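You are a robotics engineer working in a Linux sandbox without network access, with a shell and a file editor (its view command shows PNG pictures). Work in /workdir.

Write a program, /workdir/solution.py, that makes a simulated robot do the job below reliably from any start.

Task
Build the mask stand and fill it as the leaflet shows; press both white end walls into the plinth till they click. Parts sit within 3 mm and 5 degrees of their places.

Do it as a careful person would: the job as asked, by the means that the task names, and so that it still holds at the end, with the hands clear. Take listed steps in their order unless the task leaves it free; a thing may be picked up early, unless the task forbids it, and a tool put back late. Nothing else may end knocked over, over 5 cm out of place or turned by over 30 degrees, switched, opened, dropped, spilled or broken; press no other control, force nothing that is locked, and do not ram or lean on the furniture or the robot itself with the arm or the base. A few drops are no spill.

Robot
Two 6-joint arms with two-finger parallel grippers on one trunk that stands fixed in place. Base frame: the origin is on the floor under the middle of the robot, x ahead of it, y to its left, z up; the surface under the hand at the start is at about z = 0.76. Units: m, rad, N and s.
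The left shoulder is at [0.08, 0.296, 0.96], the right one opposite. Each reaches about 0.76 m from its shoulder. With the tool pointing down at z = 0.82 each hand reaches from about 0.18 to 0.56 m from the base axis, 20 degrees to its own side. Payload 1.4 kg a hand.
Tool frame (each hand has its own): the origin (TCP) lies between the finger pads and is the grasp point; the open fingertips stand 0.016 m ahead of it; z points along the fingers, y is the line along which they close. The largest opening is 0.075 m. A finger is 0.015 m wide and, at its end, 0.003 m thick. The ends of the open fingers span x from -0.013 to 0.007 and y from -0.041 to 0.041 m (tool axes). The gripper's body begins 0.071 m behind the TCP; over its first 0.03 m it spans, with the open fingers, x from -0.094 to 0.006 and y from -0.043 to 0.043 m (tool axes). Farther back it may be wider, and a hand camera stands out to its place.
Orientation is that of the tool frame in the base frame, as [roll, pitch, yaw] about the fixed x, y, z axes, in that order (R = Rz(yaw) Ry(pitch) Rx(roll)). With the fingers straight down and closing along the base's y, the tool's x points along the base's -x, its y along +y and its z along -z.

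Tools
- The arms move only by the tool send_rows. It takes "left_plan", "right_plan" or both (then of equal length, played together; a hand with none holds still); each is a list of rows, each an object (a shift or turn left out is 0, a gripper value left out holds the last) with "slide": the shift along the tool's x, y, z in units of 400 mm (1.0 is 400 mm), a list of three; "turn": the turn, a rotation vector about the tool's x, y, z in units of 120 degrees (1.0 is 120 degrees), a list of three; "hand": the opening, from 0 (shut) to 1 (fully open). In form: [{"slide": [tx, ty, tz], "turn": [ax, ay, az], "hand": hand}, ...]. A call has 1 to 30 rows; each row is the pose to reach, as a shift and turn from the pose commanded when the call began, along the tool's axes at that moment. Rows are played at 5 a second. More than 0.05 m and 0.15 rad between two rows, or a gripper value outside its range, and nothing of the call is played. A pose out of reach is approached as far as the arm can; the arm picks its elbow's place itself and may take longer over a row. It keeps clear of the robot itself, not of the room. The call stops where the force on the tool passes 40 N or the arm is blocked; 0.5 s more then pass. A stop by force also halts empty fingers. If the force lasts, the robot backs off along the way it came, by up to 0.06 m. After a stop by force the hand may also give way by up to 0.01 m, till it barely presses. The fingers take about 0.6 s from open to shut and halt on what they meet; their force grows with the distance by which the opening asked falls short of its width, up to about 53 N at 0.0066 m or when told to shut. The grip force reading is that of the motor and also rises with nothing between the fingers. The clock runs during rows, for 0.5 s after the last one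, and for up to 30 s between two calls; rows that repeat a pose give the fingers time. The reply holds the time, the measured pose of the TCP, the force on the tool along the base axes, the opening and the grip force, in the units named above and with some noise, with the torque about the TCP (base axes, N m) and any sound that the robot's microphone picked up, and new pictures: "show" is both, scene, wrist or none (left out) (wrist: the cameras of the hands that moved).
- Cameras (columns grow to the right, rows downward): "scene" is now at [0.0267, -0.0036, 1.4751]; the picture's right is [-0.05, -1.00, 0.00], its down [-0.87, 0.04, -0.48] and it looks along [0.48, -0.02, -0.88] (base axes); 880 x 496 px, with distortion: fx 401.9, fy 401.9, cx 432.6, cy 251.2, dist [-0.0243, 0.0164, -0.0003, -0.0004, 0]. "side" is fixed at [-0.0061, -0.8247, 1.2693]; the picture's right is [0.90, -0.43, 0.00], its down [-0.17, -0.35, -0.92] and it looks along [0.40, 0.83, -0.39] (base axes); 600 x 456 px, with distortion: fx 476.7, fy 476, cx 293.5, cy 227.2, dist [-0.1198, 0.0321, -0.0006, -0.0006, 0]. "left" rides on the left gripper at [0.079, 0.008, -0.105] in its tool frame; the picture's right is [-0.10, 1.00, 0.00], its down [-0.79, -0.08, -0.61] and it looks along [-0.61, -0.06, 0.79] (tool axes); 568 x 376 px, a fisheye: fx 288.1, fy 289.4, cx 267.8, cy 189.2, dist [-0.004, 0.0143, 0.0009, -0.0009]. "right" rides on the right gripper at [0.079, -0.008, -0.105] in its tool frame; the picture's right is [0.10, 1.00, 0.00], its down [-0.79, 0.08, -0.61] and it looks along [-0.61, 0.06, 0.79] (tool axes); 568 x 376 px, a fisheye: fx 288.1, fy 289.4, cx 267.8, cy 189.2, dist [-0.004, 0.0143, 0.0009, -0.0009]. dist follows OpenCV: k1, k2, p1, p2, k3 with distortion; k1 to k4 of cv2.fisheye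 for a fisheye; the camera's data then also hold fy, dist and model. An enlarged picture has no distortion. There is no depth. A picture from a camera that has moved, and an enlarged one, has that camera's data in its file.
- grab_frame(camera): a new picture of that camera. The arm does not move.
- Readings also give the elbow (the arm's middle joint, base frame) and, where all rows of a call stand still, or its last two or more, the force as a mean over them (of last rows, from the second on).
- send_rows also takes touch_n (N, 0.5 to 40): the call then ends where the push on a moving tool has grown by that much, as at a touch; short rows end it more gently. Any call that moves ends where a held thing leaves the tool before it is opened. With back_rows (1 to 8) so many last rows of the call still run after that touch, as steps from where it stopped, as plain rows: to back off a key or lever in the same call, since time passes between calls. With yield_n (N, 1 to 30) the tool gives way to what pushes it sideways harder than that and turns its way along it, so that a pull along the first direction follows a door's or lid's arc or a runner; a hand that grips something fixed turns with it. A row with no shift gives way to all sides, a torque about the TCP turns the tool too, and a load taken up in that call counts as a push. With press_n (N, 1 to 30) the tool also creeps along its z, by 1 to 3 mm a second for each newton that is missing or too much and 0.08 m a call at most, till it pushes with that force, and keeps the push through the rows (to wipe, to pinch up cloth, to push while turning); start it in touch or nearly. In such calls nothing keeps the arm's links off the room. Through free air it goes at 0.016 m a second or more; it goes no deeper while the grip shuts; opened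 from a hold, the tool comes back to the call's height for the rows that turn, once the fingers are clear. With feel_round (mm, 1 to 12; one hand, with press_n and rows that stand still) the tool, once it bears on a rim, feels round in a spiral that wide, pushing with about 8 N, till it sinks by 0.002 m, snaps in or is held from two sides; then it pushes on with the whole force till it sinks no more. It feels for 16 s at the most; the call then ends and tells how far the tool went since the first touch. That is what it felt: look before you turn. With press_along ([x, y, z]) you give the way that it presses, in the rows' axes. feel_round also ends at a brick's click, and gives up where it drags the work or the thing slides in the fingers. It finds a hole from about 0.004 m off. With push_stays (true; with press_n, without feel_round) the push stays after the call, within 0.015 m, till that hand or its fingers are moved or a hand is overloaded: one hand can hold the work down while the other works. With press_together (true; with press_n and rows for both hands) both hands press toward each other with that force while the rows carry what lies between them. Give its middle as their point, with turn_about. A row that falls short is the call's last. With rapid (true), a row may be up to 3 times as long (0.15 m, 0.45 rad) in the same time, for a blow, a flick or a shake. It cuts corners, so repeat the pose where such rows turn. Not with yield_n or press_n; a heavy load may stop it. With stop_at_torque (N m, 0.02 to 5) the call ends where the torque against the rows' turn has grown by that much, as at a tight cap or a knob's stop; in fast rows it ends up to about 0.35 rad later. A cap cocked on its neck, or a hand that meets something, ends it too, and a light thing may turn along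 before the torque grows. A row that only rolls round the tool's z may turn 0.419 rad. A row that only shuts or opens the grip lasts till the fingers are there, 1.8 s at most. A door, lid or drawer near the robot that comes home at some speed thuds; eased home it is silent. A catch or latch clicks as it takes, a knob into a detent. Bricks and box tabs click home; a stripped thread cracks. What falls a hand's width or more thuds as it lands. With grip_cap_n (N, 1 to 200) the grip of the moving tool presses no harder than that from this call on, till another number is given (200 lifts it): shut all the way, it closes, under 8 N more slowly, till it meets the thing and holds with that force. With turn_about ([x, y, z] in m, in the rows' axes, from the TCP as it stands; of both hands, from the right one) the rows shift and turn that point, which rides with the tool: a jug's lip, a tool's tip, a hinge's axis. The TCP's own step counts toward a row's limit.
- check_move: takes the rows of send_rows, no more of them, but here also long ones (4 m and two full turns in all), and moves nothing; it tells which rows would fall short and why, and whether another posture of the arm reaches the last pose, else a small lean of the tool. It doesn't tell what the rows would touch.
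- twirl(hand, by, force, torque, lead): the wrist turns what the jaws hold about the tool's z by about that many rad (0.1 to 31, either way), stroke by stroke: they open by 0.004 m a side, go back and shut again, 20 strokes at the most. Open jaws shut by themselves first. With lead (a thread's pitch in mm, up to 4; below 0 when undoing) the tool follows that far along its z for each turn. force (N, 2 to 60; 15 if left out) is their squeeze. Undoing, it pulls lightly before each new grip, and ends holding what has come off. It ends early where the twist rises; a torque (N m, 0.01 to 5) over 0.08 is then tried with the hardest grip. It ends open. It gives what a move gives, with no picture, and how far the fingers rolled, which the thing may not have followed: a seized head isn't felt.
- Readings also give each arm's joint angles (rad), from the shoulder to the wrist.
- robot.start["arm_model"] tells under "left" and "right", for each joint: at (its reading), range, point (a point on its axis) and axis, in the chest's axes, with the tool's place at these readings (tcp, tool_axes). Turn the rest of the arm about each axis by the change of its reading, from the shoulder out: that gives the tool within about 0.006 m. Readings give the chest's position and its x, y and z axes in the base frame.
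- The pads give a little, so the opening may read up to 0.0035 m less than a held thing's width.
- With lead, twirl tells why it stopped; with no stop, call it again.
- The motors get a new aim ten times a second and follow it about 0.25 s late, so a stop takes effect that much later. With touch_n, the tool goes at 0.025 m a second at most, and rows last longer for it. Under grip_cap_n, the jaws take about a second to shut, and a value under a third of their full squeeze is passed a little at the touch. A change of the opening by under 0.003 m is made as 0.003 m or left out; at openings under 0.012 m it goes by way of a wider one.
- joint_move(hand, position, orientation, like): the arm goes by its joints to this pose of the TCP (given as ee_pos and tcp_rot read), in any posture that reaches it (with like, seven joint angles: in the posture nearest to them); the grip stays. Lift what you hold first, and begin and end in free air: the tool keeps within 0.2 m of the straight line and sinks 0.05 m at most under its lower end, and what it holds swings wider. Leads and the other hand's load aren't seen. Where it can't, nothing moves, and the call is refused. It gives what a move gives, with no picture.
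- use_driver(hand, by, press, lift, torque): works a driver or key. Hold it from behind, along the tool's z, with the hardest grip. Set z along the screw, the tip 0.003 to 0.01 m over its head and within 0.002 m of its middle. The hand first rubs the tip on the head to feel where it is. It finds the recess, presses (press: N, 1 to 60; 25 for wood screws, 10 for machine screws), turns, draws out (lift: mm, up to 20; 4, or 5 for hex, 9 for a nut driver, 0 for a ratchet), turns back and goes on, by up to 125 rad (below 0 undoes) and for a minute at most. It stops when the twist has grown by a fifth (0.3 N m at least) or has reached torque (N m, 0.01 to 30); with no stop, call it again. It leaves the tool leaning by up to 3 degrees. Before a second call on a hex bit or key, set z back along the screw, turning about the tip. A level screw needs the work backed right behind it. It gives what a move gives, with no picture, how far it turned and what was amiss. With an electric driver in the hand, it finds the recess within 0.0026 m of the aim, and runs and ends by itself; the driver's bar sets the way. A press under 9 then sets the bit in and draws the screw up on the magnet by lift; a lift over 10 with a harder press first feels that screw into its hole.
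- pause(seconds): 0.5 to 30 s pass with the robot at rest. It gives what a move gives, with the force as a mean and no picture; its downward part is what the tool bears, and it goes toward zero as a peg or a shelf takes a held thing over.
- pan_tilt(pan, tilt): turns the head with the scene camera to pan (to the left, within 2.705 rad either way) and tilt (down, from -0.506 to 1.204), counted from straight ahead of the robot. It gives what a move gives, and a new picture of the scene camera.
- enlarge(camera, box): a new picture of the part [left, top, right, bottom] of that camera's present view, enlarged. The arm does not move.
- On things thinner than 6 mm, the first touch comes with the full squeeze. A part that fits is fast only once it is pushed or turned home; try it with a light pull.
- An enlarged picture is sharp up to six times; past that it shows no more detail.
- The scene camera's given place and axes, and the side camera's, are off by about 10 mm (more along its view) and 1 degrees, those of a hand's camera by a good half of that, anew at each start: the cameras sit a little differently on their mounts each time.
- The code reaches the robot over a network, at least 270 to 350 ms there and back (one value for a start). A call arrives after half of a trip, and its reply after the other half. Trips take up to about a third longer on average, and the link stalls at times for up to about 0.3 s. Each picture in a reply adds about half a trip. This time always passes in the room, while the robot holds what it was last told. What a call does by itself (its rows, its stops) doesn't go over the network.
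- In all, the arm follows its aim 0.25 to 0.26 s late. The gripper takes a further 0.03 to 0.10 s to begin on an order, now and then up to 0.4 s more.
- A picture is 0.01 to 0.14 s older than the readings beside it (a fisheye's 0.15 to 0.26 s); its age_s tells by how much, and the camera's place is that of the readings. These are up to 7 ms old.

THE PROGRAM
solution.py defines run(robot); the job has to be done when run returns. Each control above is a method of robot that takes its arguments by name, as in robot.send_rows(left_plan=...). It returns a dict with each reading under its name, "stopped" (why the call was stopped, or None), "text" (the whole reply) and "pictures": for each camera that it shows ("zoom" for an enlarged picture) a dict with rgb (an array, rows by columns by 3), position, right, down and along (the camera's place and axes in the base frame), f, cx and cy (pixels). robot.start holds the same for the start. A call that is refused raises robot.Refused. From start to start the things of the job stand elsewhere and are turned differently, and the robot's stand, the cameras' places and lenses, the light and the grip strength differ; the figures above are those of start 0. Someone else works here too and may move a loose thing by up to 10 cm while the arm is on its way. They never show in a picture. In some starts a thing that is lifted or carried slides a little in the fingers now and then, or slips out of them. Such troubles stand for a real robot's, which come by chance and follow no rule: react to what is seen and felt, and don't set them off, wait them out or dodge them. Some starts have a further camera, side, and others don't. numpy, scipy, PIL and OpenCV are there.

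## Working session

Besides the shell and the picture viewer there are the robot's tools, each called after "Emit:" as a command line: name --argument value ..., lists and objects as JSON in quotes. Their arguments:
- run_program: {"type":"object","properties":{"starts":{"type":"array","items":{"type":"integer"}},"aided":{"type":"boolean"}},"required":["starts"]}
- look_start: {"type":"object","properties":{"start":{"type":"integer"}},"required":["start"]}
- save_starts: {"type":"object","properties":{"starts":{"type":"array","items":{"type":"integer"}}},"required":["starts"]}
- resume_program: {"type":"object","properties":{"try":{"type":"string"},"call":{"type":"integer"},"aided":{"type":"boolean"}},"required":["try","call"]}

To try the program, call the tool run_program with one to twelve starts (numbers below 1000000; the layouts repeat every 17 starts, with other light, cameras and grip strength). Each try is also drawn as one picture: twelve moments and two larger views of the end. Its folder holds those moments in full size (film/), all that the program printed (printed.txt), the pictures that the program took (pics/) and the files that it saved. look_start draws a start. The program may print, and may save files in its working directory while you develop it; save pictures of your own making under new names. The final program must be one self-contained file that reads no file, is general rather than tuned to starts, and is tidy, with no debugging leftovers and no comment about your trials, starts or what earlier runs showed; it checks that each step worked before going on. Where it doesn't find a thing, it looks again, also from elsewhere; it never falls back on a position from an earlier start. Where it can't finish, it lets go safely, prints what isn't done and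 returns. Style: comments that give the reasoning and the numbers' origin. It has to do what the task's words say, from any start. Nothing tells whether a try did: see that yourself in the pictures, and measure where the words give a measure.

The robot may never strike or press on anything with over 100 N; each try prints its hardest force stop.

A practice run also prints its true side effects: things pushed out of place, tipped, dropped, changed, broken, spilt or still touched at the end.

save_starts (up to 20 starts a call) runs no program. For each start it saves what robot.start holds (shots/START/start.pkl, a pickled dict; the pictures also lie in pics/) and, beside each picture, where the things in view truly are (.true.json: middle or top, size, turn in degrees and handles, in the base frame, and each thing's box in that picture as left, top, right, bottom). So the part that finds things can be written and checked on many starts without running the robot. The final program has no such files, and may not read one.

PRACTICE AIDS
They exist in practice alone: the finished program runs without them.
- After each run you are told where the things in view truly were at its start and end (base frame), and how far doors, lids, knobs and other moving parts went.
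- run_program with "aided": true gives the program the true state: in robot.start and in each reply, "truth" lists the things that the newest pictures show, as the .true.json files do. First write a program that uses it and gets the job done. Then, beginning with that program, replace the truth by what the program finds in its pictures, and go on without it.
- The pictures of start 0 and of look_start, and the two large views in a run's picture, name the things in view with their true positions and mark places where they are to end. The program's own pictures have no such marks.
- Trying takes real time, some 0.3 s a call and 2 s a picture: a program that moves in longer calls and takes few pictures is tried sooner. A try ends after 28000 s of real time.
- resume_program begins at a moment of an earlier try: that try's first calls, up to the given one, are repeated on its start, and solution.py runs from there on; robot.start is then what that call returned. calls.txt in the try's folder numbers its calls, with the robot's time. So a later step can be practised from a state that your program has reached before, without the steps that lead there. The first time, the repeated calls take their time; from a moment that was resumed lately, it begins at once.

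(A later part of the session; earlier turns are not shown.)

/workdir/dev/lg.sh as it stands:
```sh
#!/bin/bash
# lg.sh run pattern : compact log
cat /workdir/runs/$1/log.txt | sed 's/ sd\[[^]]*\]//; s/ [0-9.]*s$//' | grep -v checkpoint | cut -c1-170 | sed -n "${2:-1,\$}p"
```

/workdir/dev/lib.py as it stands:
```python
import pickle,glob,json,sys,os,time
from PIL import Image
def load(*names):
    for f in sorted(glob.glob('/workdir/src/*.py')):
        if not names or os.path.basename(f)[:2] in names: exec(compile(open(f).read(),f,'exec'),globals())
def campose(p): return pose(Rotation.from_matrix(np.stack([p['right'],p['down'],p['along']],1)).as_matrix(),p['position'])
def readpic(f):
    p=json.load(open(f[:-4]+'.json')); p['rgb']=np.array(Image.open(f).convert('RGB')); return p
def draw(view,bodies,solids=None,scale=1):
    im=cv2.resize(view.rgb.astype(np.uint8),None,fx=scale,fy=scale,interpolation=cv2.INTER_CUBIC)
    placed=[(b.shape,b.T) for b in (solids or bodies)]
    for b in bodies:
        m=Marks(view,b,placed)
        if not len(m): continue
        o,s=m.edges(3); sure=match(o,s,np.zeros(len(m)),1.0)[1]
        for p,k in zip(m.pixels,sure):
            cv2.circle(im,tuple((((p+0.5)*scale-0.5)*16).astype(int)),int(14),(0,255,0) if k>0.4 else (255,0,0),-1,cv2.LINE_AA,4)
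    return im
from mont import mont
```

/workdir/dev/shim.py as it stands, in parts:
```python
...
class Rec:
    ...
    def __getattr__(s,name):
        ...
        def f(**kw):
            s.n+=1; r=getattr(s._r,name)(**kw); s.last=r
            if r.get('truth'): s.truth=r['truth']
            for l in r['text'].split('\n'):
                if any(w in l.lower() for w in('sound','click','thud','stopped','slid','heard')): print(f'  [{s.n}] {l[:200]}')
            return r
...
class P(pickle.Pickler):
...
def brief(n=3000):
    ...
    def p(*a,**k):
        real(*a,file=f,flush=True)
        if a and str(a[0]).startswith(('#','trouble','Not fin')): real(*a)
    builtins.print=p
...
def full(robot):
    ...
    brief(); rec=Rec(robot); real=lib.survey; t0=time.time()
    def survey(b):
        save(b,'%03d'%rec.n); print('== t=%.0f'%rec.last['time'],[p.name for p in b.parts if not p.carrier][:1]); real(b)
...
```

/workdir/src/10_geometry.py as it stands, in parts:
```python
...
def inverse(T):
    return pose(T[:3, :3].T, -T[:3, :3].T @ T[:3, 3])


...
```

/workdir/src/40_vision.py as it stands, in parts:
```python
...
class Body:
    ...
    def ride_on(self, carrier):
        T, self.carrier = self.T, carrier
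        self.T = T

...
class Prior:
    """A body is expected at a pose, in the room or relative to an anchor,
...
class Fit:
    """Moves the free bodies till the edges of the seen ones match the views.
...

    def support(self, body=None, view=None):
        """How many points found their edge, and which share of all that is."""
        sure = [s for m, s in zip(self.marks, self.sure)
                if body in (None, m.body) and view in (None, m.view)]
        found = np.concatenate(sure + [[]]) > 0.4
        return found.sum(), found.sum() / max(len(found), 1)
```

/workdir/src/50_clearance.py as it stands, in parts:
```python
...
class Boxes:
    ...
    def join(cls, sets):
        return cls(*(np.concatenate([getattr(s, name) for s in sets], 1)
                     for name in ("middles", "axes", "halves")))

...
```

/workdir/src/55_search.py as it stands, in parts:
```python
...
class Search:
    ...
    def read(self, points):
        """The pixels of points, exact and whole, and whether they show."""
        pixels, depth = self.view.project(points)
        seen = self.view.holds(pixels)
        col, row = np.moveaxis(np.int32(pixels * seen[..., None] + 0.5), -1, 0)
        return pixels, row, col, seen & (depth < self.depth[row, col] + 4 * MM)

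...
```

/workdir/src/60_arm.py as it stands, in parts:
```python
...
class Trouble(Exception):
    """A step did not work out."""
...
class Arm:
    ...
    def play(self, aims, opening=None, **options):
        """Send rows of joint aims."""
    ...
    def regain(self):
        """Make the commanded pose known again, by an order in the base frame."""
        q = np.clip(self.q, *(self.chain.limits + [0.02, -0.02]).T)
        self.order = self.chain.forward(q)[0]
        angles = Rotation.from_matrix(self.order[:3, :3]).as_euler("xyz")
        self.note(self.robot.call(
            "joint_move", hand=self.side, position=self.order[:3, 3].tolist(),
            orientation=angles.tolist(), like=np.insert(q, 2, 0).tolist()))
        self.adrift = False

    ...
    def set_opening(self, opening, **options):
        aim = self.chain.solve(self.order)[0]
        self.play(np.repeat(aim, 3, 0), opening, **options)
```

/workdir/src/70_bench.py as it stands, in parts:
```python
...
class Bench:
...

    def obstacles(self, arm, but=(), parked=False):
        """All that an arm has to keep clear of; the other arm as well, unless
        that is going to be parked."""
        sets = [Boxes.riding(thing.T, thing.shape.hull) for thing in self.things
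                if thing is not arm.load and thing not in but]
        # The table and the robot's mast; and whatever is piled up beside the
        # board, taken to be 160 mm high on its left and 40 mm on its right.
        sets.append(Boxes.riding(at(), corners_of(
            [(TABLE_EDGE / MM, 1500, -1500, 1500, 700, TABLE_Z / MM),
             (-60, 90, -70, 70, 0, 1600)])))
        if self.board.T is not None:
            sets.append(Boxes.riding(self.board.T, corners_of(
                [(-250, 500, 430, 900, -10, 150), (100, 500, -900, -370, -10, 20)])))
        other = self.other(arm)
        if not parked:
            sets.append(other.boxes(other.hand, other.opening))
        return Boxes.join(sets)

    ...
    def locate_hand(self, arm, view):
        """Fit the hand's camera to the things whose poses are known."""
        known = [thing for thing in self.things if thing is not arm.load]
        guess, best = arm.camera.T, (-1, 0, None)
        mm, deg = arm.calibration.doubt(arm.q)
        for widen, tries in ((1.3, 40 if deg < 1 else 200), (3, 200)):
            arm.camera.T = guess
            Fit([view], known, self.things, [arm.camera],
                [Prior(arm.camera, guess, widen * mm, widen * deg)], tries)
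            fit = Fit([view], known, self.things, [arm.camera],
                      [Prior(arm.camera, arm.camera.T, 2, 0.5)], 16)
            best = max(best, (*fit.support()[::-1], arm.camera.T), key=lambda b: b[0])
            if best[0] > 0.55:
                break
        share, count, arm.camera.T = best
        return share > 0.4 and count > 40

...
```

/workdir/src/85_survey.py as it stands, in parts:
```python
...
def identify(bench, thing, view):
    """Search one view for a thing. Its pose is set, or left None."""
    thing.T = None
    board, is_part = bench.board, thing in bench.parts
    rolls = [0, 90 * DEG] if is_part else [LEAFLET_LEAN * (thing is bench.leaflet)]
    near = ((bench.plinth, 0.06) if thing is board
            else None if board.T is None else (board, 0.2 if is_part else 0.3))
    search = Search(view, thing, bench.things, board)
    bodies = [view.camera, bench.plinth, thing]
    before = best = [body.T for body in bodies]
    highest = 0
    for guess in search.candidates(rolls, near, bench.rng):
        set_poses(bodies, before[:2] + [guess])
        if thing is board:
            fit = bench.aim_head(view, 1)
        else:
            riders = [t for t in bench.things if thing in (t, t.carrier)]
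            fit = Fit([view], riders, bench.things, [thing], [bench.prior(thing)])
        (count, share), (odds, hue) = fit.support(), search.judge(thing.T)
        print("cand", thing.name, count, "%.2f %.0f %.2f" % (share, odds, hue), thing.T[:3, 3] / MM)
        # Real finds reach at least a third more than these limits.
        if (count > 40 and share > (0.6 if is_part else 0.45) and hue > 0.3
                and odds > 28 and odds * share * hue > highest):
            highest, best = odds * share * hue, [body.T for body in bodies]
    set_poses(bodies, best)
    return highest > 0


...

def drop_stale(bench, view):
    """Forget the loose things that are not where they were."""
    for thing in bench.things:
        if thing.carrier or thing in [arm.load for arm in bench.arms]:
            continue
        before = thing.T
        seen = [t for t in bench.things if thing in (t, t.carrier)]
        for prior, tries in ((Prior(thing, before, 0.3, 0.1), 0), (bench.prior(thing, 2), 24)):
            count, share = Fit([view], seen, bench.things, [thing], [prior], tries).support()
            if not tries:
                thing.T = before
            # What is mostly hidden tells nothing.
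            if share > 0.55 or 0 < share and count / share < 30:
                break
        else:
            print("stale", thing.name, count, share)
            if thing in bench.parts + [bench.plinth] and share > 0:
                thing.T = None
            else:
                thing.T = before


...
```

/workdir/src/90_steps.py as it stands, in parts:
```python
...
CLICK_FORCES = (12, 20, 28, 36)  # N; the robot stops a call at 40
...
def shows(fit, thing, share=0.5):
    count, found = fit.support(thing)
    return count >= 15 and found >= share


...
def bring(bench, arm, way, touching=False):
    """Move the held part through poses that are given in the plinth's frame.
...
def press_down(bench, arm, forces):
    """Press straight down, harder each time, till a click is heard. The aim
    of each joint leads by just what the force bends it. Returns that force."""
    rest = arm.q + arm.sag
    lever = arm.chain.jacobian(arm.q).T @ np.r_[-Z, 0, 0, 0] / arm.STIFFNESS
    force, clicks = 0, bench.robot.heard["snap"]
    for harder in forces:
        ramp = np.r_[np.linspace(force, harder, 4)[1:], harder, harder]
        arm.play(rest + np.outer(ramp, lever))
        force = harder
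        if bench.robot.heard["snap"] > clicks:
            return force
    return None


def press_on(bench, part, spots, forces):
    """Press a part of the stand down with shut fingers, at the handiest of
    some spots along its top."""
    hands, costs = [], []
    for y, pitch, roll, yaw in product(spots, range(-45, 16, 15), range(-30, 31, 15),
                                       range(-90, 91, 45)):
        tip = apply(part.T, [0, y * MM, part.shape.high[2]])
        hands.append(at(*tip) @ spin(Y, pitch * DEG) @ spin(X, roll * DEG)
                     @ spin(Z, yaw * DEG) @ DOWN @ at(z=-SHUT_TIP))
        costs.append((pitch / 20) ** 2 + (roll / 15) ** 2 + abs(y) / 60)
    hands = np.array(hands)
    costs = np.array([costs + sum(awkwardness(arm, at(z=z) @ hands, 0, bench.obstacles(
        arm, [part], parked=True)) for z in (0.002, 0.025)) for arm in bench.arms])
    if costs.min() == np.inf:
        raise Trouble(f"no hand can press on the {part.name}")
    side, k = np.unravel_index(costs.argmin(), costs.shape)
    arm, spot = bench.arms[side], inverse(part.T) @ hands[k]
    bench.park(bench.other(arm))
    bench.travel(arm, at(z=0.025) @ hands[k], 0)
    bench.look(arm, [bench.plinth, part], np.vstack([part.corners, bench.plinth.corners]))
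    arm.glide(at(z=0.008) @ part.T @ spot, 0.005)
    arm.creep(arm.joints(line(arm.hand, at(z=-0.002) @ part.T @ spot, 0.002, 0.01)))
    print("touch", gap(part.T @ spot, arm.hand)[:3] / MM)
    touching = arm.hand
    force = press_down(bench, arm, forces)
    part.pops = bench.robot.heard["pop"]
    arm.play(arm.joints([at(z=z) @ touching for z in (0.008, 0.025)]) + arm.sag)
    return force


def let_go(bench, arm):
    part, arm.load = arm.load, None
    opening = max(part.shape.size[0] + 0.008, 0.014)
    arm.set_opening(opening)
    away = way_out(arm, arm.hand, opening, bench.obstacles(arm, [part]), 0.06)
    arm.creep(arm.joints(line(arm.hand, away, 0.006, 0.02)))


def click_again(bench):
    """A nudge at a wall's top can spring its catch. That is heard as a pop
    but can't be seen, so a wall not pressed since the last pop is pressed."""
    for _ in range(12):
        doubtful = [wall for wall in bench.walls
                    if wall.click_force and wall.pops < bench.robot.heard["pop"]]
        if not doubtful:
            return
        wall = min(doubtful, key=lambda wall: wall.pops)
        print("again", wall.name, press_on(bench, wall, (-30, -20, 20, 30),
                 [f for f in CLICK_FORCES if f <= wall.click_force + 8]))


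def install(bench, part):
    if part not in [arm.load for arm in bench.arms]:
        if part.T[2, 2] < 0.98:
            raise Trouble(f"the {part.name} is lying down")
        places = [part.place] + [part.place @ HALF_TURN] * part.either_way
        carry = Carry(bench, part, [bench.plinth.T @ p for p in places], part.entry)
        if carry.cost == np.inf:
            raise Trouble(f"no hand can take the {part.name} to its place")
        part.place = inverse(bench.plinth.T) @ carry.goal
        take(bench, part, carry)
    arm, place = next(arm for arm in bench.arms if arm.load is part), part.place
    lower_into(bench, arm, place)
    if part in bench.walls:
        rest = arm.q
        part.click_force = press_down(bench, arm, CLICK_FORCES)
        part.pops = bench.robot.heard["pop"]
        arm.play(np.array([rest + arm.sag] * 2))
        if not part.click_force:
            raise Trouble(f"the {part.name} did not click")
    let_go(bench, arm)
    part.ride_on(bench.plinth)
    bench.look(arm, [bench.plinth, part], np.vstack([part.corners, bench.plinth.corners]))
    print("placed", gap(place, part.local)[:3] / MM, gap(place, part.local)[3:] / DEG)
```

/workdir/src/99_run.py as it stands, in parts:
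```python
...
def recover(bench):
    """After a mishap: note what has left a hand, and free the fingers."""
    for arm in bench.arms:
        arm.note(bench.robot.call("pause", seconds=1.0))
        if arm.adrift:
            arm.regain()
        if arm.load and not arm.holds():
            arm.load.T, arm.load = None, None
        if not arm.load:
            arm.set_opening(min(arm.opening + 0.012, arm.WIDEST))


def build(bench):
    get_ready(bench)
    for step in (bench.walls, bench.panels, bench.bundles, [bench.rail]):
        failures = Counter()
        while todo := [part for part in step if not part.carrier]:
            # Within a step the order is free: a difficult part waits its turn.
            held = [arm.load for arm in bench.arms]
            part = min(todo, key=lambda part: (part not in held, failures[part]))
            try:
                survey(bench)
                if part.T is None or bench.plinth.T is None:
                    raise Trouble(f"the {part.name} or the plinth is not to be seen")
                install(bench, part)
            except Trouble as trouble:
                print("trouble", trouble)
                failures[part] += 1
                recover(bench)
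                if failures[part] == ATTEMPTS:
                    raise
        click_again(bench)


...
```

Emit:
run_program --starts '[36,38,40,41]'

```text
start 36: the program crashed; ended at 63 s after 14 calls; force stops 0; side effects: none; picture: runs/021_start36/film.png
truly, at the start (base frame, m): green panel middle [0.35, 0.267, 0.794], turned -90.0 degrees; orange panel middle [0.405, 0.267, 0.8], turned -90.0 degrees; blue panel middle [0.46, 0.267, 0.806], turned -90.0 degrees; yellow mask bundle middle [0.617, 0.044, 0.813], turned 60.0 degrees; blue mask bundle middle [0.603, 0.323, 0.817], turned -112.0 degrees; header rail middle [0.509, -0.284, 0.793], turned -179.0 degrees; grooved end wall middle [0.405, -0.16, 0.836], turned -90.0 degrees; grooved end wall middle [0.405, -0.245, 0.836], turned -90.0 degrees; mask stand plinth middle [0.425, 0.02, 0.782], turned -90.0 degrees; wet wipe pack middle [0.384, 0.538, 0.785], turned -40.0 degrees; grey parts board middle [0.465, 0.03, 0.773], turned -90.0 degrees; travel wipe sachet middle [0.403, 0.588, 0.815], turned -78.0 degrees; kitchen scale tare button middle [0.604, -0.505, 0.779], slid to -0.0 (shut 0.0, open 0.002); wet wipe pack middle [0.552, 0.559, 0.836], turned -7.0 degrees; packing card middle [0.55, -0.66, 0.76], turned -86.0 degrees; wet wipe pack middle [0.464, 0.609, 0.785], turned -37.0 degrees
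truly, at the end (base frame, m): green panel middle [0.35, 0.267, 0.794], turned -90.0 degrees; orange panel middle [0.405, 0.267, 0.8], turned -90.0 degrees; blue panel middle [0.46, 0.267, 0.806], turned -90.0 degrees; yellow mask bundle middle [0.617, 0.044, 0.813], turned 60.0 degrees; blue mask bundle middle [0.603, 0.323, 0.817], turned -112.0 degrees; header rail middle [0.509, -0.284, 0.793], turned -179.0 degrees; grooved end wall middle [0.405, -0.16, 0.836], turned -90.0 degrees; grooved end wall middle [0.405, -0.245, 0.836], turned -90.0 degrees; mask stand plinth middle [0.425, 0.02, 0.782], turned -90.0 degrees; travel wipe sachet middle [0.403, 0.588, 0.815], turned -78.0 degrees; wet wipe pack middle [0.384, 0.538, 0.785], turned -40.0 degrees; grey parts board middle [0.465, 0.03, 0.773], turned -90.0 degrees; wet wipe pack middle [0.464, 0.609, 0.785], turned -37.0 degrees; wet wipe pack middle [0.552, 0.559, 0.836], turned -7.0 degrees; travel wipe sachet middle [0.333, 0.716, 0.766], turned -126.0 degrees; travel wipe sachet middle [0.353, 0.747, 0.778], turned -114.0 degrees
truly, parts that move: kitchen scale tare button slides from 0 (shut) to 2 (open) mm: -0 at the start, -0 to -0 on the way, -0 at the end

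start 38: the program crashed; ended at 68 s after 14 calls; force stops 0; side effects: none; picture: runs/021_start38/film.png
truly, at the start (base frame, m): green panel middle [0.4, 0.267, 0.794], turned -90.0 degrees; orange panel middle [0.455, 0.267, 0.8], turned -90.0 degrees; blue panel middle [0.51, 0.267, 0.806], turned -90.0 degrees; yellow mask bundle middle [0.573, 0.265, 0.813], turned -90.0 degrees; blue mask bundle middle [0.653, 0.167, 0.817], turned 68.0 degrees; header rail middle [0.361, -0.144, 0.793], turned 91.0 degrees; grooved end wall middle [0.455, -0.16, 0.836], turned -90.0 degrees; grooved end wall middle [0.455, -0.245, 0.836], turned -90.0 degrees; mask stand plinth middle [0.475, 0.02, 0.782], turned -90.0 degrees; grey parts board middle [0.515, 0.03, 0.773], turned -90.0 degrees; wet wipe pack middle [0.434, 0.538, 0.785], turned -40.0 degrees; travel wipe sachet middle [0.453, 0.588, 0.815], turned -78.0 degrees
truly, at the end (base frame, m): green panel middle [0.4, 0.267, 0.794], turned -90.0 degrees; orange panel middle [0.455, 0.267, 0.8], turned -90.0 degrees; blue panel middle [0.51, 0.267, 0.806], turned -90.0 degrees; yellow mask bundle middle [0.573, 0.265, 0.813], turned -90.0 degrees; blue mask bundle middle [0.653, 0.167, 0.817], turned 68.0 degrees; header rail middle [0.361, -0.144, 0.793], turned 91.0 degrees; grooved end wall middle [0.455, -0.16, 0.836], turned -90.0 degrees; grooved end wall middle [0.455, -0.245, 0.836], turned -90.0 degrees; mask stand plinth middle [0.475, 0.02, 0.782], turned -90.0 degrees; grey parts board middle [0.515, 0.03, 0.773], turned -90.0 degrees; wet wipe pack middle [0.434, 0.538, 0.785], turned -40.0 degrees; travel wipe sachet middle [0.453, 0.588, 0.815], turned -78.0 degrees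; travel wipe sachet middle [0.383, 0.716, 0.766], turned -126.0 degrees; wet wipe pack middle [0.514, 0.609, 0.785], turned -37.0 degrees; travel wipe sachet middle [0.403, 0.747, 0.778], turned -114.0 degrees; wet wipe pack middle [0.602, 0.559, 0.836], turned -7.0 degrees

start 40: the program crashed; ended at 69 s after 17 calls; force stops 0; side effects: none; picture: runs/021_start40/film.png
truly, at the start (base frame, m): green panel middle [0.35, 0.217, 0.794], turned -90.0 degrees; orange panel middle [0.405, 0.217, 0.8], turned -90.0 degrees; blue panel middle [0.46, 0.217, 0.806], turned -90.0 degrees; yellow mask bundle middle [0.527, 0.175, 0.813], turned 85.0 degrees; blue mask bundle middle [0.587, 0.215, 0.817], turned -90.0 degrees; header rail middle [0.553, -0.051, 0.793], turned -86.0 degrees; grooved end wall middle [0.405, -0.21, 0.836], turned -90.0 degrees; grooved end wall middle [0.405, -0.295, 0.836], turned -90.0 degrees; mask stand plinth middle [0.425, -0.03, 0.782], turned -90.0 degrees; grey parts board middle [0.465, -0.02, 0.773], turned -90.0 degrees; wet wipe pack middle [0.384, 0.488, 0.785], turned -40.0 degrees; travel wipe sachet middle [0.403, 0.538, 0.815], turned -78.0 degrees; wet wipe pack middle [0.552, 0.509, 0.836], turned -7.0 degrees; wet wipe pack middle [0.464, 0.559, 0.785], turned -37.0 degrees
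truly, at the end (base frame, m): green panel middle [0.35, 0.217, 0.794], turned -90.0 degrees; orange panel middle [0.405, 0.217, 0.8], turned -90.0 degrees; blue panel middle [0.46, 0.217, 0.806], turned -90.0 degrees; yellow mask bundle middle [0.527, 0.175, 0.813], turned 85.0 degrees; blue mask bundle middle [0.587, 0.215, 0.817], turned -90.0 degrees; header rail middle [0.553, -0.051, 0.793], turned -86.0 degrees; grooved end wall middle [0.405, -0.21, 0.836], turned -90.0 degrees; grooved end wall middle [0.405, -0.295, 0.836], turned -90.0 degrees; mask stand plinth middle [0.425, -0.03, 0.782], turned -90.0 degrees; travel wipe sachet middle [0.403, 0.538, 0.815], turned -78.0 degrees; wet wipe pack middle [0.384, 0.488, 0.785], turned -40.0 degrees; grey parts board middle [0.465, -0.02, 0.773], turned -90.0 degrees; wet wipe pack middle [0.464, 0.559, 0.785], turned -37.0 degrees; travel wipe sachet middle [0.333, 0.666, 0.766], turned -126.0 degrees; wet wipe pack middle [0.552, 0.509, 0.836], turned -7.0 degrees; travel wipe sachet middle [0.353, 0.697, 0.778], turned -114.0 degrees
truly, parts that move: kitchen scale tare button slides from 0 (shut) to 2 (open) mm: -0 at the start, -0 to -0 on the way, -0 at the end

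start 41: the program crashed; ended at 71 s after 17 calls; force stops 0; side effects: none; picture: runs/021_start41/film.png
truly, at the start (base frame, m): green panel middle [0.25, 0.218, 0.794], turned -90.0 degrees; orange panel middle [0.305, 0.218, 0.8], turned -90.0 degrees; blue panel middle [0.36, 0.217, 0.806], turned -90.0 degrees; yellow mask bundle middle [0.468, -0.076, 0.813], turned -137.0 degrees; blue mask bundle middle [0.503, 0.2, 0.817], turned 50.0 degrees; header rail middle [0.36, -0.337, 0.793], turned 177.0 degrees; grooved end wall middle [0.305, -0.21, 0.836], turned -90.0 degrees; grooved end wall middle [0.333, -0.294, 0.836], turned -89.0 degrees; mask stand plinth middle [0.325, -0.03, 0.782], turned -90.0 degrees; grey parts board middle [0.365, -0.02, 0.773], turned -90.0 degrees; wet wipe pack middle [0.284, 0.488, 0.785], turned -40.0 degrees; travel wipe sachet middle [0.303, 0.538, 0.815], turned -78.0 degrees; wet wipe pack middle [0.452, 0.509, 0.836], turned -7.0 degrees; mask stand leaflet middle [0.697, -0.082, 0.893], turned -91.0 degrees; wet wipe pack middle [0.364, 0.559, 0.785], turned -37.0 degrees; wet wipe pack middle [0.558, 0.462, 0.785], turned -4.0 degrees
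truly, at the end (base frame, m): green panel middle [0.25, 0.218, 0.794], turned -90.0 degrees; orange panel middle [0.305, 0.218, 0.8], turned -90.0 degrees; blue panel middle [0.36, 0.217, 0.806], turned -90.0 degrees; yellow mask bundle middle [0.468, -0.076, 0.813], turned -137.0 degrees; blue mask bundle middle [0.503, 0.2, 0.817], turned 50.0 degrees; header rail middle [0.36, -0.337, 0.793], turned 177.0 degrees; grooved end wall middle [0.305, -0.21, 0.836], turned -90.0 degrees; grooved end wall middle [0.333, -0.294, 0.836], turned -89.0 degrees; travel wipe sachet middle [0.303, 0.538, 0.815], turned -78.0 degrees; wet wipe pack middle [0.284, 0.488, 0.785], turned -40.0 degrees; mask stand plinth middle [0.325, -0.03, 0.782], turned -90.0 degrees; wet wipe pack middle [0.452, 0.509, 0.836], turned -7.0 degrees; wet wipe pack middle [0.364, 0.559, 0.785], turned -37.0 degrees; grey parts board middle [0.365, -0.02, 0.773], turned -90.0 degrees; wet wipe pack middle [0.447, 0.648, 0.834], turned -165.0 degrees; wet wipe pack middle [0.542, 0.565, 0.876], turned -88.0 degrees
truly, parts that move: kitchen scale tare button slides from 0 (shut) to 2 (open) mm: -0 at the start, -0 to -0 on the way, -0 at the end
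```

```bash
cd /workdir; tail -n 8 runs/021_start40/printed.txt | cut -c1-200; grep -v cand runs/021_start40/log.txt | tail -5
```

```text
    finally: print('# end t=%.0f real=%.0f calls=%d'%(rec.last['time'],time.time()-t0,rec.n))
                                                      ~~~~~~~~^^^^^^^^

KeyError: 'time'
```

```bash
cd /workdir; grep -v "^ *[~^]*$" runs/021_start40/printed.txt | head -30 | cut -c1-160; tail -3 runs/021_start40/calls.txt | cut -c1-200; cat runs/021_start40/log.txt | tail -5
```

```text
15 67.7 s send_rows
16 68.0 s enlarge
17 68.5 s enlarge
    finally: print('# end t=%.0f real=%.0f calls=%d'%(rec.last['time'],time.time()-t0,rec.n))
                                                      ~~~~~~~~^^^^^^^^

KeyError: 'time'
```

```bash
cd /workdir; sed -i "s/r=getattr(s._r,name)(\*\*kw); s.last=r/r=getattr(s._r,name)(**kw); s.last=r if 'time' in r else s.last/" dev/shim.py; ls runs/021_start40; wc runs/021_start40/log.txt
```

```text
calls.txt
cp_017.pkl
film
film.png
log.txt
o011.jpg
o017.jpg
pics
printed.txt
solution.py
  61  291 2225 runs/021_start40/log.txt
```

Emit:
run_program --starts '[36]'

```text
start 36: the program ran to its end; ended at 372 s after 140 calls; force stops 0; side effects: none; picture: runs/022_start36/film.png
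truly, at the start (base frame, m): green panel middle [0.35, 0.267, 0.794], turned -90.0 degrees; orange panel middle [0.405, 0.267, 0.8], turned -90.0 degrees; blue panel middle [0.46, 0.267, 0.806], turned -90.0 degrees; yellow mask bundle middle [0.617, 0.044, 0.813], turned 60.0 degrees; blue mask bundle middle [0.603, 0.323, 0.817], turned -112.0 degrees; header rail middle [0.509, -0.284, 0.793], turned -179.0 degrees; grooved end wall middle [0.405, -0.16, 0.836], turned -90.0 degrees; grooved end wall middle [0.405, -0.245, 0.836], turned -90.0 degrees; mask stand plinth middle [0.425, 0.02, 0.782], turned -90.0 degrees; wet wipe pack middle [0.384, 0.538, 0.785], turned -40.0 degrees; grey parts board middle [0.465, 0.03, 0.773], turned -90.0 degrees; travel wipe sachet middle [0.403, 0.588, 0.815], turned -78.0 degrees; kitchen scale tare button middle [0.604, -0.505, 0.779], slid to -0.0 (shut 0.0, open 0.002); wet wipe pack middle [0.552, 0.559, 0.836], turned -7.0 degrees; packing card middle [0.55, -0.66, 0.76], turned -86.0 degrees; wet wipe pack middle [0.464, 0.609, 0.785], turned -37.0 degrees
truly, at the end (base frame, m): green panel middle [0.35, 0.267, 0.794], turned -90.0 degrees; orange panel middle [0.405, 0.267, 0.8], turned -90.0 degrees; blue panel middle [0.46, 0.267, 0.806], turned -90.0 degrees; yellow mask bundle middle [0.618, 0.048, 0.814], turned 60.0 degrees; blue mask bundle middle [0.603, 0.323, 0.817], turned -112.0 degrees; header rail middle [0.509, -0.284, 0.793], turned -179.0 degrees; grooved end wall middle [0.588, -0.074, 0.915], turned -129.0 degrees; grooved end wall middle [0.405, -0.254, 0.836], turned -90.0 degrees; travel wipe sachet middle [0.403, 0.588, 0.815], turned -78.0 degrees; wet wipe pack middle [0.384,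 0.538, 0.785], turned -40.0 degrees; wet wipe pack middle [0.464, 0.609, 0.785], turned -37.0 degrees; wet wipe pack middle [0.552, 0.559, 0.836], turned -7.0 degrees; travel wipe sachet middle [0.333, 0.716, 0.766], turned -126.0 degrees; travel wipe sachet middle [0.353, 0.747, 0.778], turned -114.0 degrees; wet wipe pack middle [0.547, 0.698, 0.834], turned -165.0 degrees; wet wipe pack middle [0.514, 0.706, 0.785], turned -33.0 degrees
truly, parts that move: kitchen scale tare button slides from 0 (shut) to 2 (open) mm: -0 at the start, -0 to -0 on the way, -0 at the end
trouble the right arm was stopped: stopped in row 5 (right hand): the arm was blocked; the commanded pose is now the measured one
trouble the right arm was stopped: stopped in row 11 (right hand): the held thing left the tool; the commanded pose is now the measured one
trouble the right wall is not where it was
trouble the right wall is not where it was
trouble the left wall is lying down
trouble the right wall is not where it was
trouble the left wall is lying down
trouble the right wall is not where it was
trouble the left wall is lying down
Not finished: the left wall is lying down. Not in place: left wall, right wall, blue panel, orange panel, green panel, yellow bundle, blue bundle, header rail.
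# end t=372 real=468 calls=140
```

```bash
cd /workdir; dev/lg.sh 022_start36 | grep -v "^cand\|^ *\[ *-\?[0-9.]* .*\]$" | head -60 | cut -c1-190
```

```text
  [9] look l d[-12.8 -2.1 4.3 | 0.5 -2.1 1.8] all:912/0.80 plinth:199/0.91 
  [14] look r d[-8.3 -7.3 -0.6 | -1.7 -1.1 2.9] all:929/0.83 plinth:185/0.92 
== t=60 ['left wall']
  [20] look r d[-1.2 2.9 -0.4 | -0.2 -0.1 0.2] all:1621/0.84 leftwal:384/0.96 
  [22] look r d[-0.3 0.8 -0.6 | -0.0 -0.1 0.0] all:833/0.87 leftwal:178/0.94 
  [28] look r d[-0.3 -0.1 0.3 | -0.0 -0.1 0.0] all:1532/0.88 leftwal:355/0.96  grip[-0.4 0.7 -0.2 | -0.1 -0.3 0.5]
  [32] look r d[0.3 -0.2 -4.7 | -0.7 -0.2 -0.1] all:1211/0.87 plinth:146/0.98 leftwal:307/0.93  grip[0.5 -0.3 0.0 | -0.0 0.1 -0.6]
  [35] look r d[0.8 -1.0 0.4 | 0.0 0.2 -0.0] all:1116/0.84 plinth:154/0.93 leftwal:260/0.91  grip[-0.1 0.6 -0.0 | -0.0 0.1 0.2]
dip [ 0.11  6.52 -7.06 -0.17  6.25  0.7 ]
  [44] look r d[-0.6 0.6 0.3 | -0.0 -0.1 0.0] all:1216/0.86 plinth:173/0.95 leftwal:294/0.90  grip[0.0 -0.6 -0.1 | 0.7 0.2 -0.0]
in [-3.97  2.83 -0.29 -4.43  2.82  0.19]
  [47] look r d[1.0 -1.2 -0.3 | -0.0 -0.0 -0.1] all:1108/0.84 plinth:131/0.94 leftwal:262/0.92  grip[-0.0 0.1 -0.1 | 0.1 -0.0 0.0]
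dip [-1.83  8.55 -0.59 -1.57  8.22  8.  ]
  [56] look r d[0.2 0.2 0.2 | 0.1 0.1 0.1] all:1106/0.83 plinth:144/0.97 leftwal:253/0.89  grip[-0.1 0.4 0.1 | -0.3 0.1 0.0]
dip [-3.87  9.27 -0.92 -3.73  8.93  7.87]
  [65] look r d[-0.4 -0.0 -0.1 | -0.1 0.0 -0.0] all:1114/0.84 plinth:139/0.97 leftwal:260/0.90  grip[0.1 -0.1 -0.0 | 0.2 0.0 -0.1]
dip [-0.15  9.25 -2.29 -0.08  8.89  6.59]
  [73] look r d[0.1 0.5 -0.1 | 0.1 -0.0 0.0] all:1107/0.83 plinth:152/0.96 leftwal:246/0.83  grip[-0.1 -1.4 1.1 | 0.8 0.0 0.0]
in [ 0.06  0.75 -8.04  0.22  0.74 -8.92]
stage 1 [-0.28  0.2   4.46 -0.56  0.2   4.92]
  [77] heard: snap
  [77] stopped in row 5 (right hand): the arm was blocked; the commanded pose is now the measured one
trouble the right arm was stopped: stopped in row 5 (right hand): the arm was blocked; the commanded pose is now the measured one
== t=242 ['left wall']
  [83] heard: thud
  [83] stopped in row 11 (right hand): the held thing left the tool; the commanded pose is now the measured one
trouble the right arm was stopped: stopped in row 11 (right hand): the held thing left the tool; the commanded pose is now the measured one
== t=260 ['left wall']
stale plinth 0 0.0
  [93] look r d[1.1 -1.4 1.9 | 0.3 0.2 0.0] all:668/0.42 rightwa:190/0.37 
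trouble the right wall is not where it was
== t=282 ['left wall']
stale plinth 0 0.0
  [102] look r d[0.6 -1.8 0.4 | 0.1 0.1 -0.1] all:657/0.42 rightwa:180/0.35 
trouble the right wall is not where it was
== t=303 ['left wall']
stale plinth 0 0.0
trouble the left wall is lying down
== t=316 ['left wall']
stale plinth 0 0.0
  [116] look r d[-0.0 -0.2 0.8 | 0.0 -0.1 0.0] all:678/0.42 rightwa:188/0.36 
trouble the right wall is not where it was
== t=331 ['left wall']
stale plinth 0 0.0
trouble the left wall is lying down
== t=344 ['left wall']
stale plinth 0 0.0
  [130] look r d[-0.1 -0.4 0.7 | 0.0 0.1 -0.1] all:682/0.43 rightwa:190/0.36 
trouble the right wall is not where it was
== t=359 ['left wall']
stale plinth 0 0.0
trouble the left wall is lying down
Not finished: the left wall is lying down. Not in place: left wall, right wall, blue panel, orange panel, green panel, yellow bundle, blue bundle, header rail.
# end t=372 real=468 calls=140
```

View /workdir/runs/022_start36/film.png

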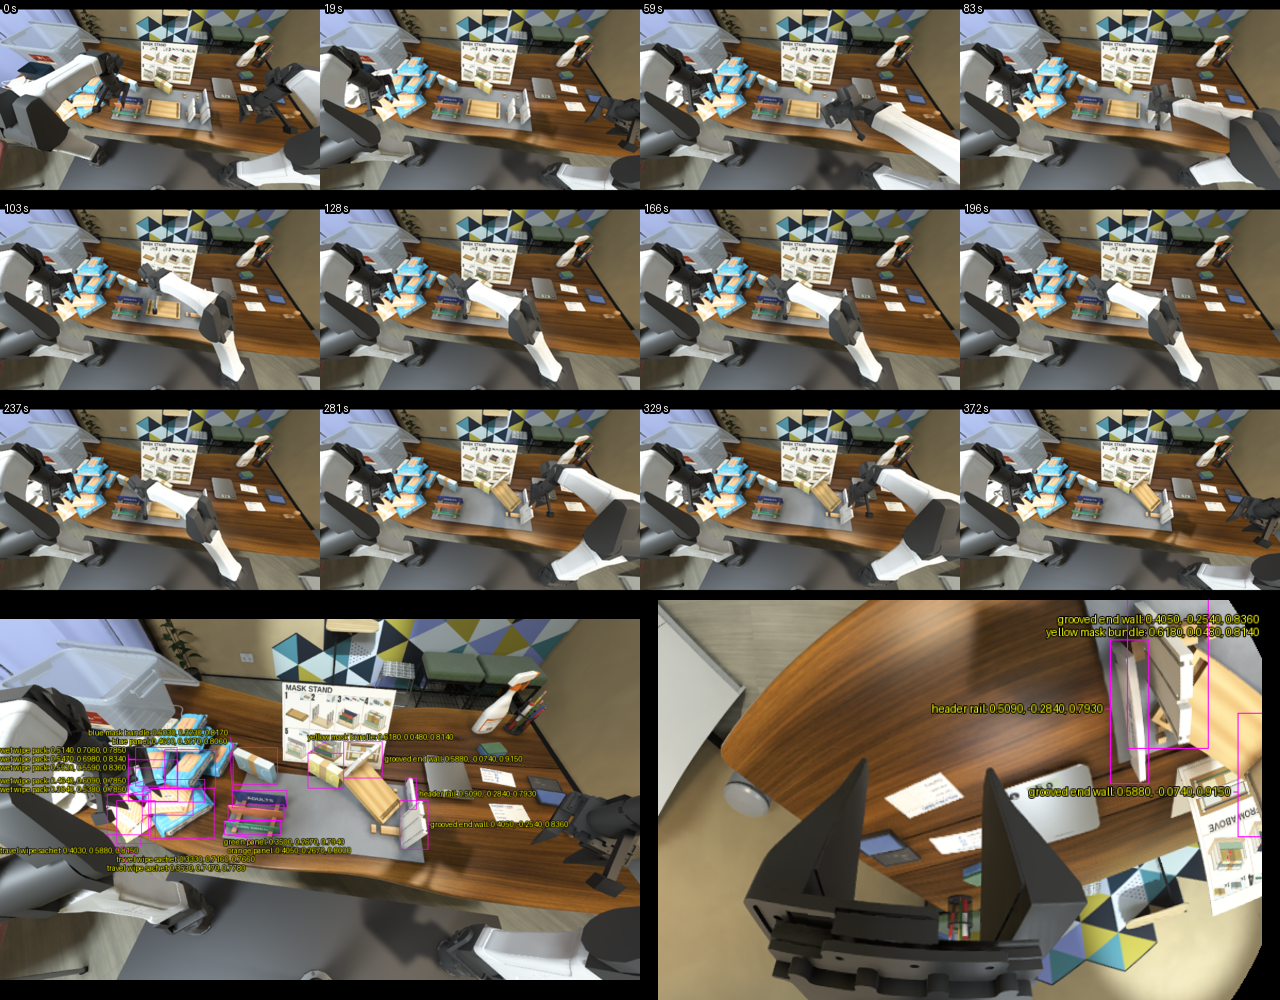

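```bash
cd /workdir; python3 - <<'E'
p='src/90_steps.py'; s=open(p).read()
s=s.replace('''        ramp = np.r_[np.linspace(force, harder, 4)[1:], harder, harder]
        arm.play(rest + np.outer(ramp, lever))
        force = harder
        if bench.robot.heard["snap"] > clicks:
            return force
    return None
''','''        ramp = np.r_[np.linspace(force, harder, 4)[1:], harder, harder]
        force = harder
        with suppress(Trouble):  # the robot may stop a hard push by itself
            arm.play(rest + np.outer(ramp, lever))
        if bench.robot.heard["snap"] > clicks or arm.adrift:
            break
    if arm.adrift:
        print("blocked", force, arm.reply[arm.side + "_contact_force"])
        arm.regain()
    arm.play(np.array([rest] * 2))
    return force if bench.robot.heard["snap"] > clicks else None
''')
s=s.replace('''def press_on(bench, part, spots, forces):
    """Press a part of the stand down with shut fingers, at the handiest of
    some spots along its top."""''','''def press_on(bench, part, spots, forces, arms):
    """Press a part of the stand down with the shut fingers of one of these
    arms, at the handiest of some spots along its top."""''').replace("for z in (0.002, 0.025)) for arm in bench.arms])","for z in (0.002, 0.025)) for arm in arms])").replace("arm, spot = bench.arms[side],","arm, spot = arms[side],")
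a=s.index("def click_again"); b=s.index("def install")
s=s[:a]+'''def click_walls(bench):
    """Press each wall that has not clicked yet. A nudge at a wall's top can
    also spring its catch. That is heard as a pop but can't be seen, so a wall
    not pressed since the last pop is pressed again."""
    for attempt in range(12):
        doubtful = [wall for wall in bench.walls if wall.carrier and (
            not wall.click_force or wall.pops < bench.robot.heard["pop"])]
        if not doubtful:
            return
        wall = min(doubtful, key=lambda wall: wall.pops)
        # A wall that is home stays silent, so more than it took is no use.
        forces = [f for f in CLICK_FORCES if f <= (wall.click_force or 40) + 8]
        arms = bench.arms if wall.click_force or not attempt else [bench.arms[attempt % 2]]
        with suppress(Trouble):
            force = press_on(bench, wall, (-30, -20, 20, 30), forces, arms)
            print("again", wall.name, force)
            wall.click_force = wall.click_force or force
    raise Trouble(f"the {wall.name} can't be made to click for good")


'''+s[b:]
s=s.replace('''        rest = arm.q
        part.click_force = press_down(bench, arm, CLICK_FORCES)
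        part.pops = bench.robot.heard["pop"]
        arm.play(np.array([rest + arm.sag] * 2))
        if not part.click_force:
            raise Trouble(f"the {part.name} did not click")
    let_go(bench, arm)
    part.ride_on(bench.plinth)
''','''        part.click_force = press_down(bench, arm, CLICK_FORCES)
        part.pops = bench.robot.heard["pop"]
        print("click", part.click_force)
    part.ride_on(bench.plinth)
    let_go(bench, arm)
''')
open(p,'w').write(s)
p='src/60_arm.py'; s=open(p).read()
s=s.replace("q = np.clip(self.q, *(self.chain.limits + [0.02, -0.02]).T)","q = np.clip(self.q + self.sag, *(self.chain.limits + [0.02, -0.02]).T)")
open(p,'w').write(s)
p='src/40_vision.py'; s=open(p).read()
s=s.replace('''    def support(self, body=None, view=None):
        """How many points found their edge, and which share of all that is."""
        sure = [s for m, s in zip(self.marks, self.sure)
                if body in (None, m.body) and view in (None, m.view)]
        found = np.concatenate(sure + [[]]) > 0.4
        return found.sum(), found.sum() / max(len(found), 1)
''','''    def support(self, body=None):
        """How many points should show, and which share found their edge."""
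        sure = [s for m, s in zip(self.marks, self.sure) if body in (None, m.body)]
        found = np.concatenate(sure + [[]]) > 0.4
        return len(found), found.sum() / max(len(found), 1)
''')
open(p,'w').write(s)
p='src/70_bench.py'; s=open(p).read()
s=s.replace("return share > 0.4 and count > 40","return share > 0.4 and count > 80")
open(p,'w').write(s)
p='src/90_steps.py'; s=open(p).read()
s=s.replace("return count >= 15 and found >= share","return count >= 25 and found >= share")
open(p,'w').write(s)
p='src/85_survey.py'; s=open(p).read()
s=s.replace("count > 40 and share","count > 45 and share")
a=s.index("def drop_stale"); b=s.index("def survey")
s=s[:a]+'''def drop_stale(bench, view):
    """Follow the loose things that have shifted, and forget those that are
    gone. What is mostly hidden tells nothing."""
    for thing in [bench.plinth] + bench.parts:
        if thing.T is None or thing.carrier or bench.holder(thing):
            continue
        seen = [t for t in bench.things if thing in (t, t.carrier)]
        for prior in (Prior(thing, thing.T, 0.01, 0.01), bench.prior(thing, 2)):
            count, share = Fit([view], seen, bench.things, [thing], [prior]).support()
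            if share > 0.6 or count < 30:
                break
        else:
            print("stale", thing.name, count, share)
            thing.T = None


'''+s[b:]
open(p,'w').write(s)
p='src/70_bench.py'; s=open(p).read()
s=s.replace('''    def obstacles(self''','''    def holder(self, part):
        return next((arm for arm in self.arms if arm.load is part), None)

    def obstacles(self''')
open(p,'w').write(s)
p='src/90_steps.py'; s=open(p).read()
s=s.replace("if part not in [arm.load for arm in bench.arms]:","if not bench.holder(part):").replace("next(arm for arm in bench.arms if arm.load is part), part.place","bench.holder(part), part.place")
open(p,'w').write(s)
p='src/99_run.py'; s=open(p).read()
s=s.replace('''        if not arm.load:
            arm.set_opening(min(arm.opening + 0.012, arm.WIDEST))
''','''        if not arm.load:
            arm.set_opening(min(arm.opening + 0.012, arm.WIDEST))
        elif bench.plinth.T is not None:
            now = inverse(bench.plinth.T) @ arm.load.T
            off = gap(arm.load.place, now)
            if abs(off[:2]).max() < 0.02 and off[2] < arm.load.entry + 0.01:
                bring(bench, arm, [at(z=arm.load.entry + 0.02 - off[2]) @ now], True)
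''').replace('''            held = [arm.load for arm in bench.arms]
            part = min(todo, key=lambda part: (part not in held, failures[part]))
''','''            part = min(todo, key=lambda part: (not bench.holder(part), failures[part]))
''').replace("click_again(bench)","click_walls(bench)")
open(p,'w').write(s)
E
sed -i "s/startswith(('#','trouble','Not fin')): real(\*a)/startswith(('#','Not fin')): real(*[str(x)[:90] for x in a])/" dev/shim.py
cat > dev/ev.sh <<'E'
#!/bin/bash
# events of a run, on one line
for r in "$@"; do echo "--- $r"; grep -v "look\|^cand\|checkpoint\|^touch\|^stage" /workdir/runs/$r/log.txt | python3 -c "
import sys,re
o=[]
for l in sys.stdin:
    l=' '.join(l.split())
    if l.startswith(('dip','in ')):
        v=[float(x) for x in re.findall(r'-?[\d.]+',l)]; l='%s%.0f'%(l[0],min(v[2],v[5]) if l[0]=='d' else max(v[2],v[5]))
    if l.startswith('placed'): l='P('+' '.join('%.1f'%float(x) for x in re.findall(r'-?[\d.]+',l))+')'
    l=l.replace('heard: ','').replace('; the commanded pose is now the measured one','').replace('== t=','\n ').replace(\"'\",'')
    if 'trouble' in l and 'was stopped' in l: continue
    o.append(l)
print(' '.join(o))" | cut -c1-${W:-400}; done
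E
```

```text
(no output)
```

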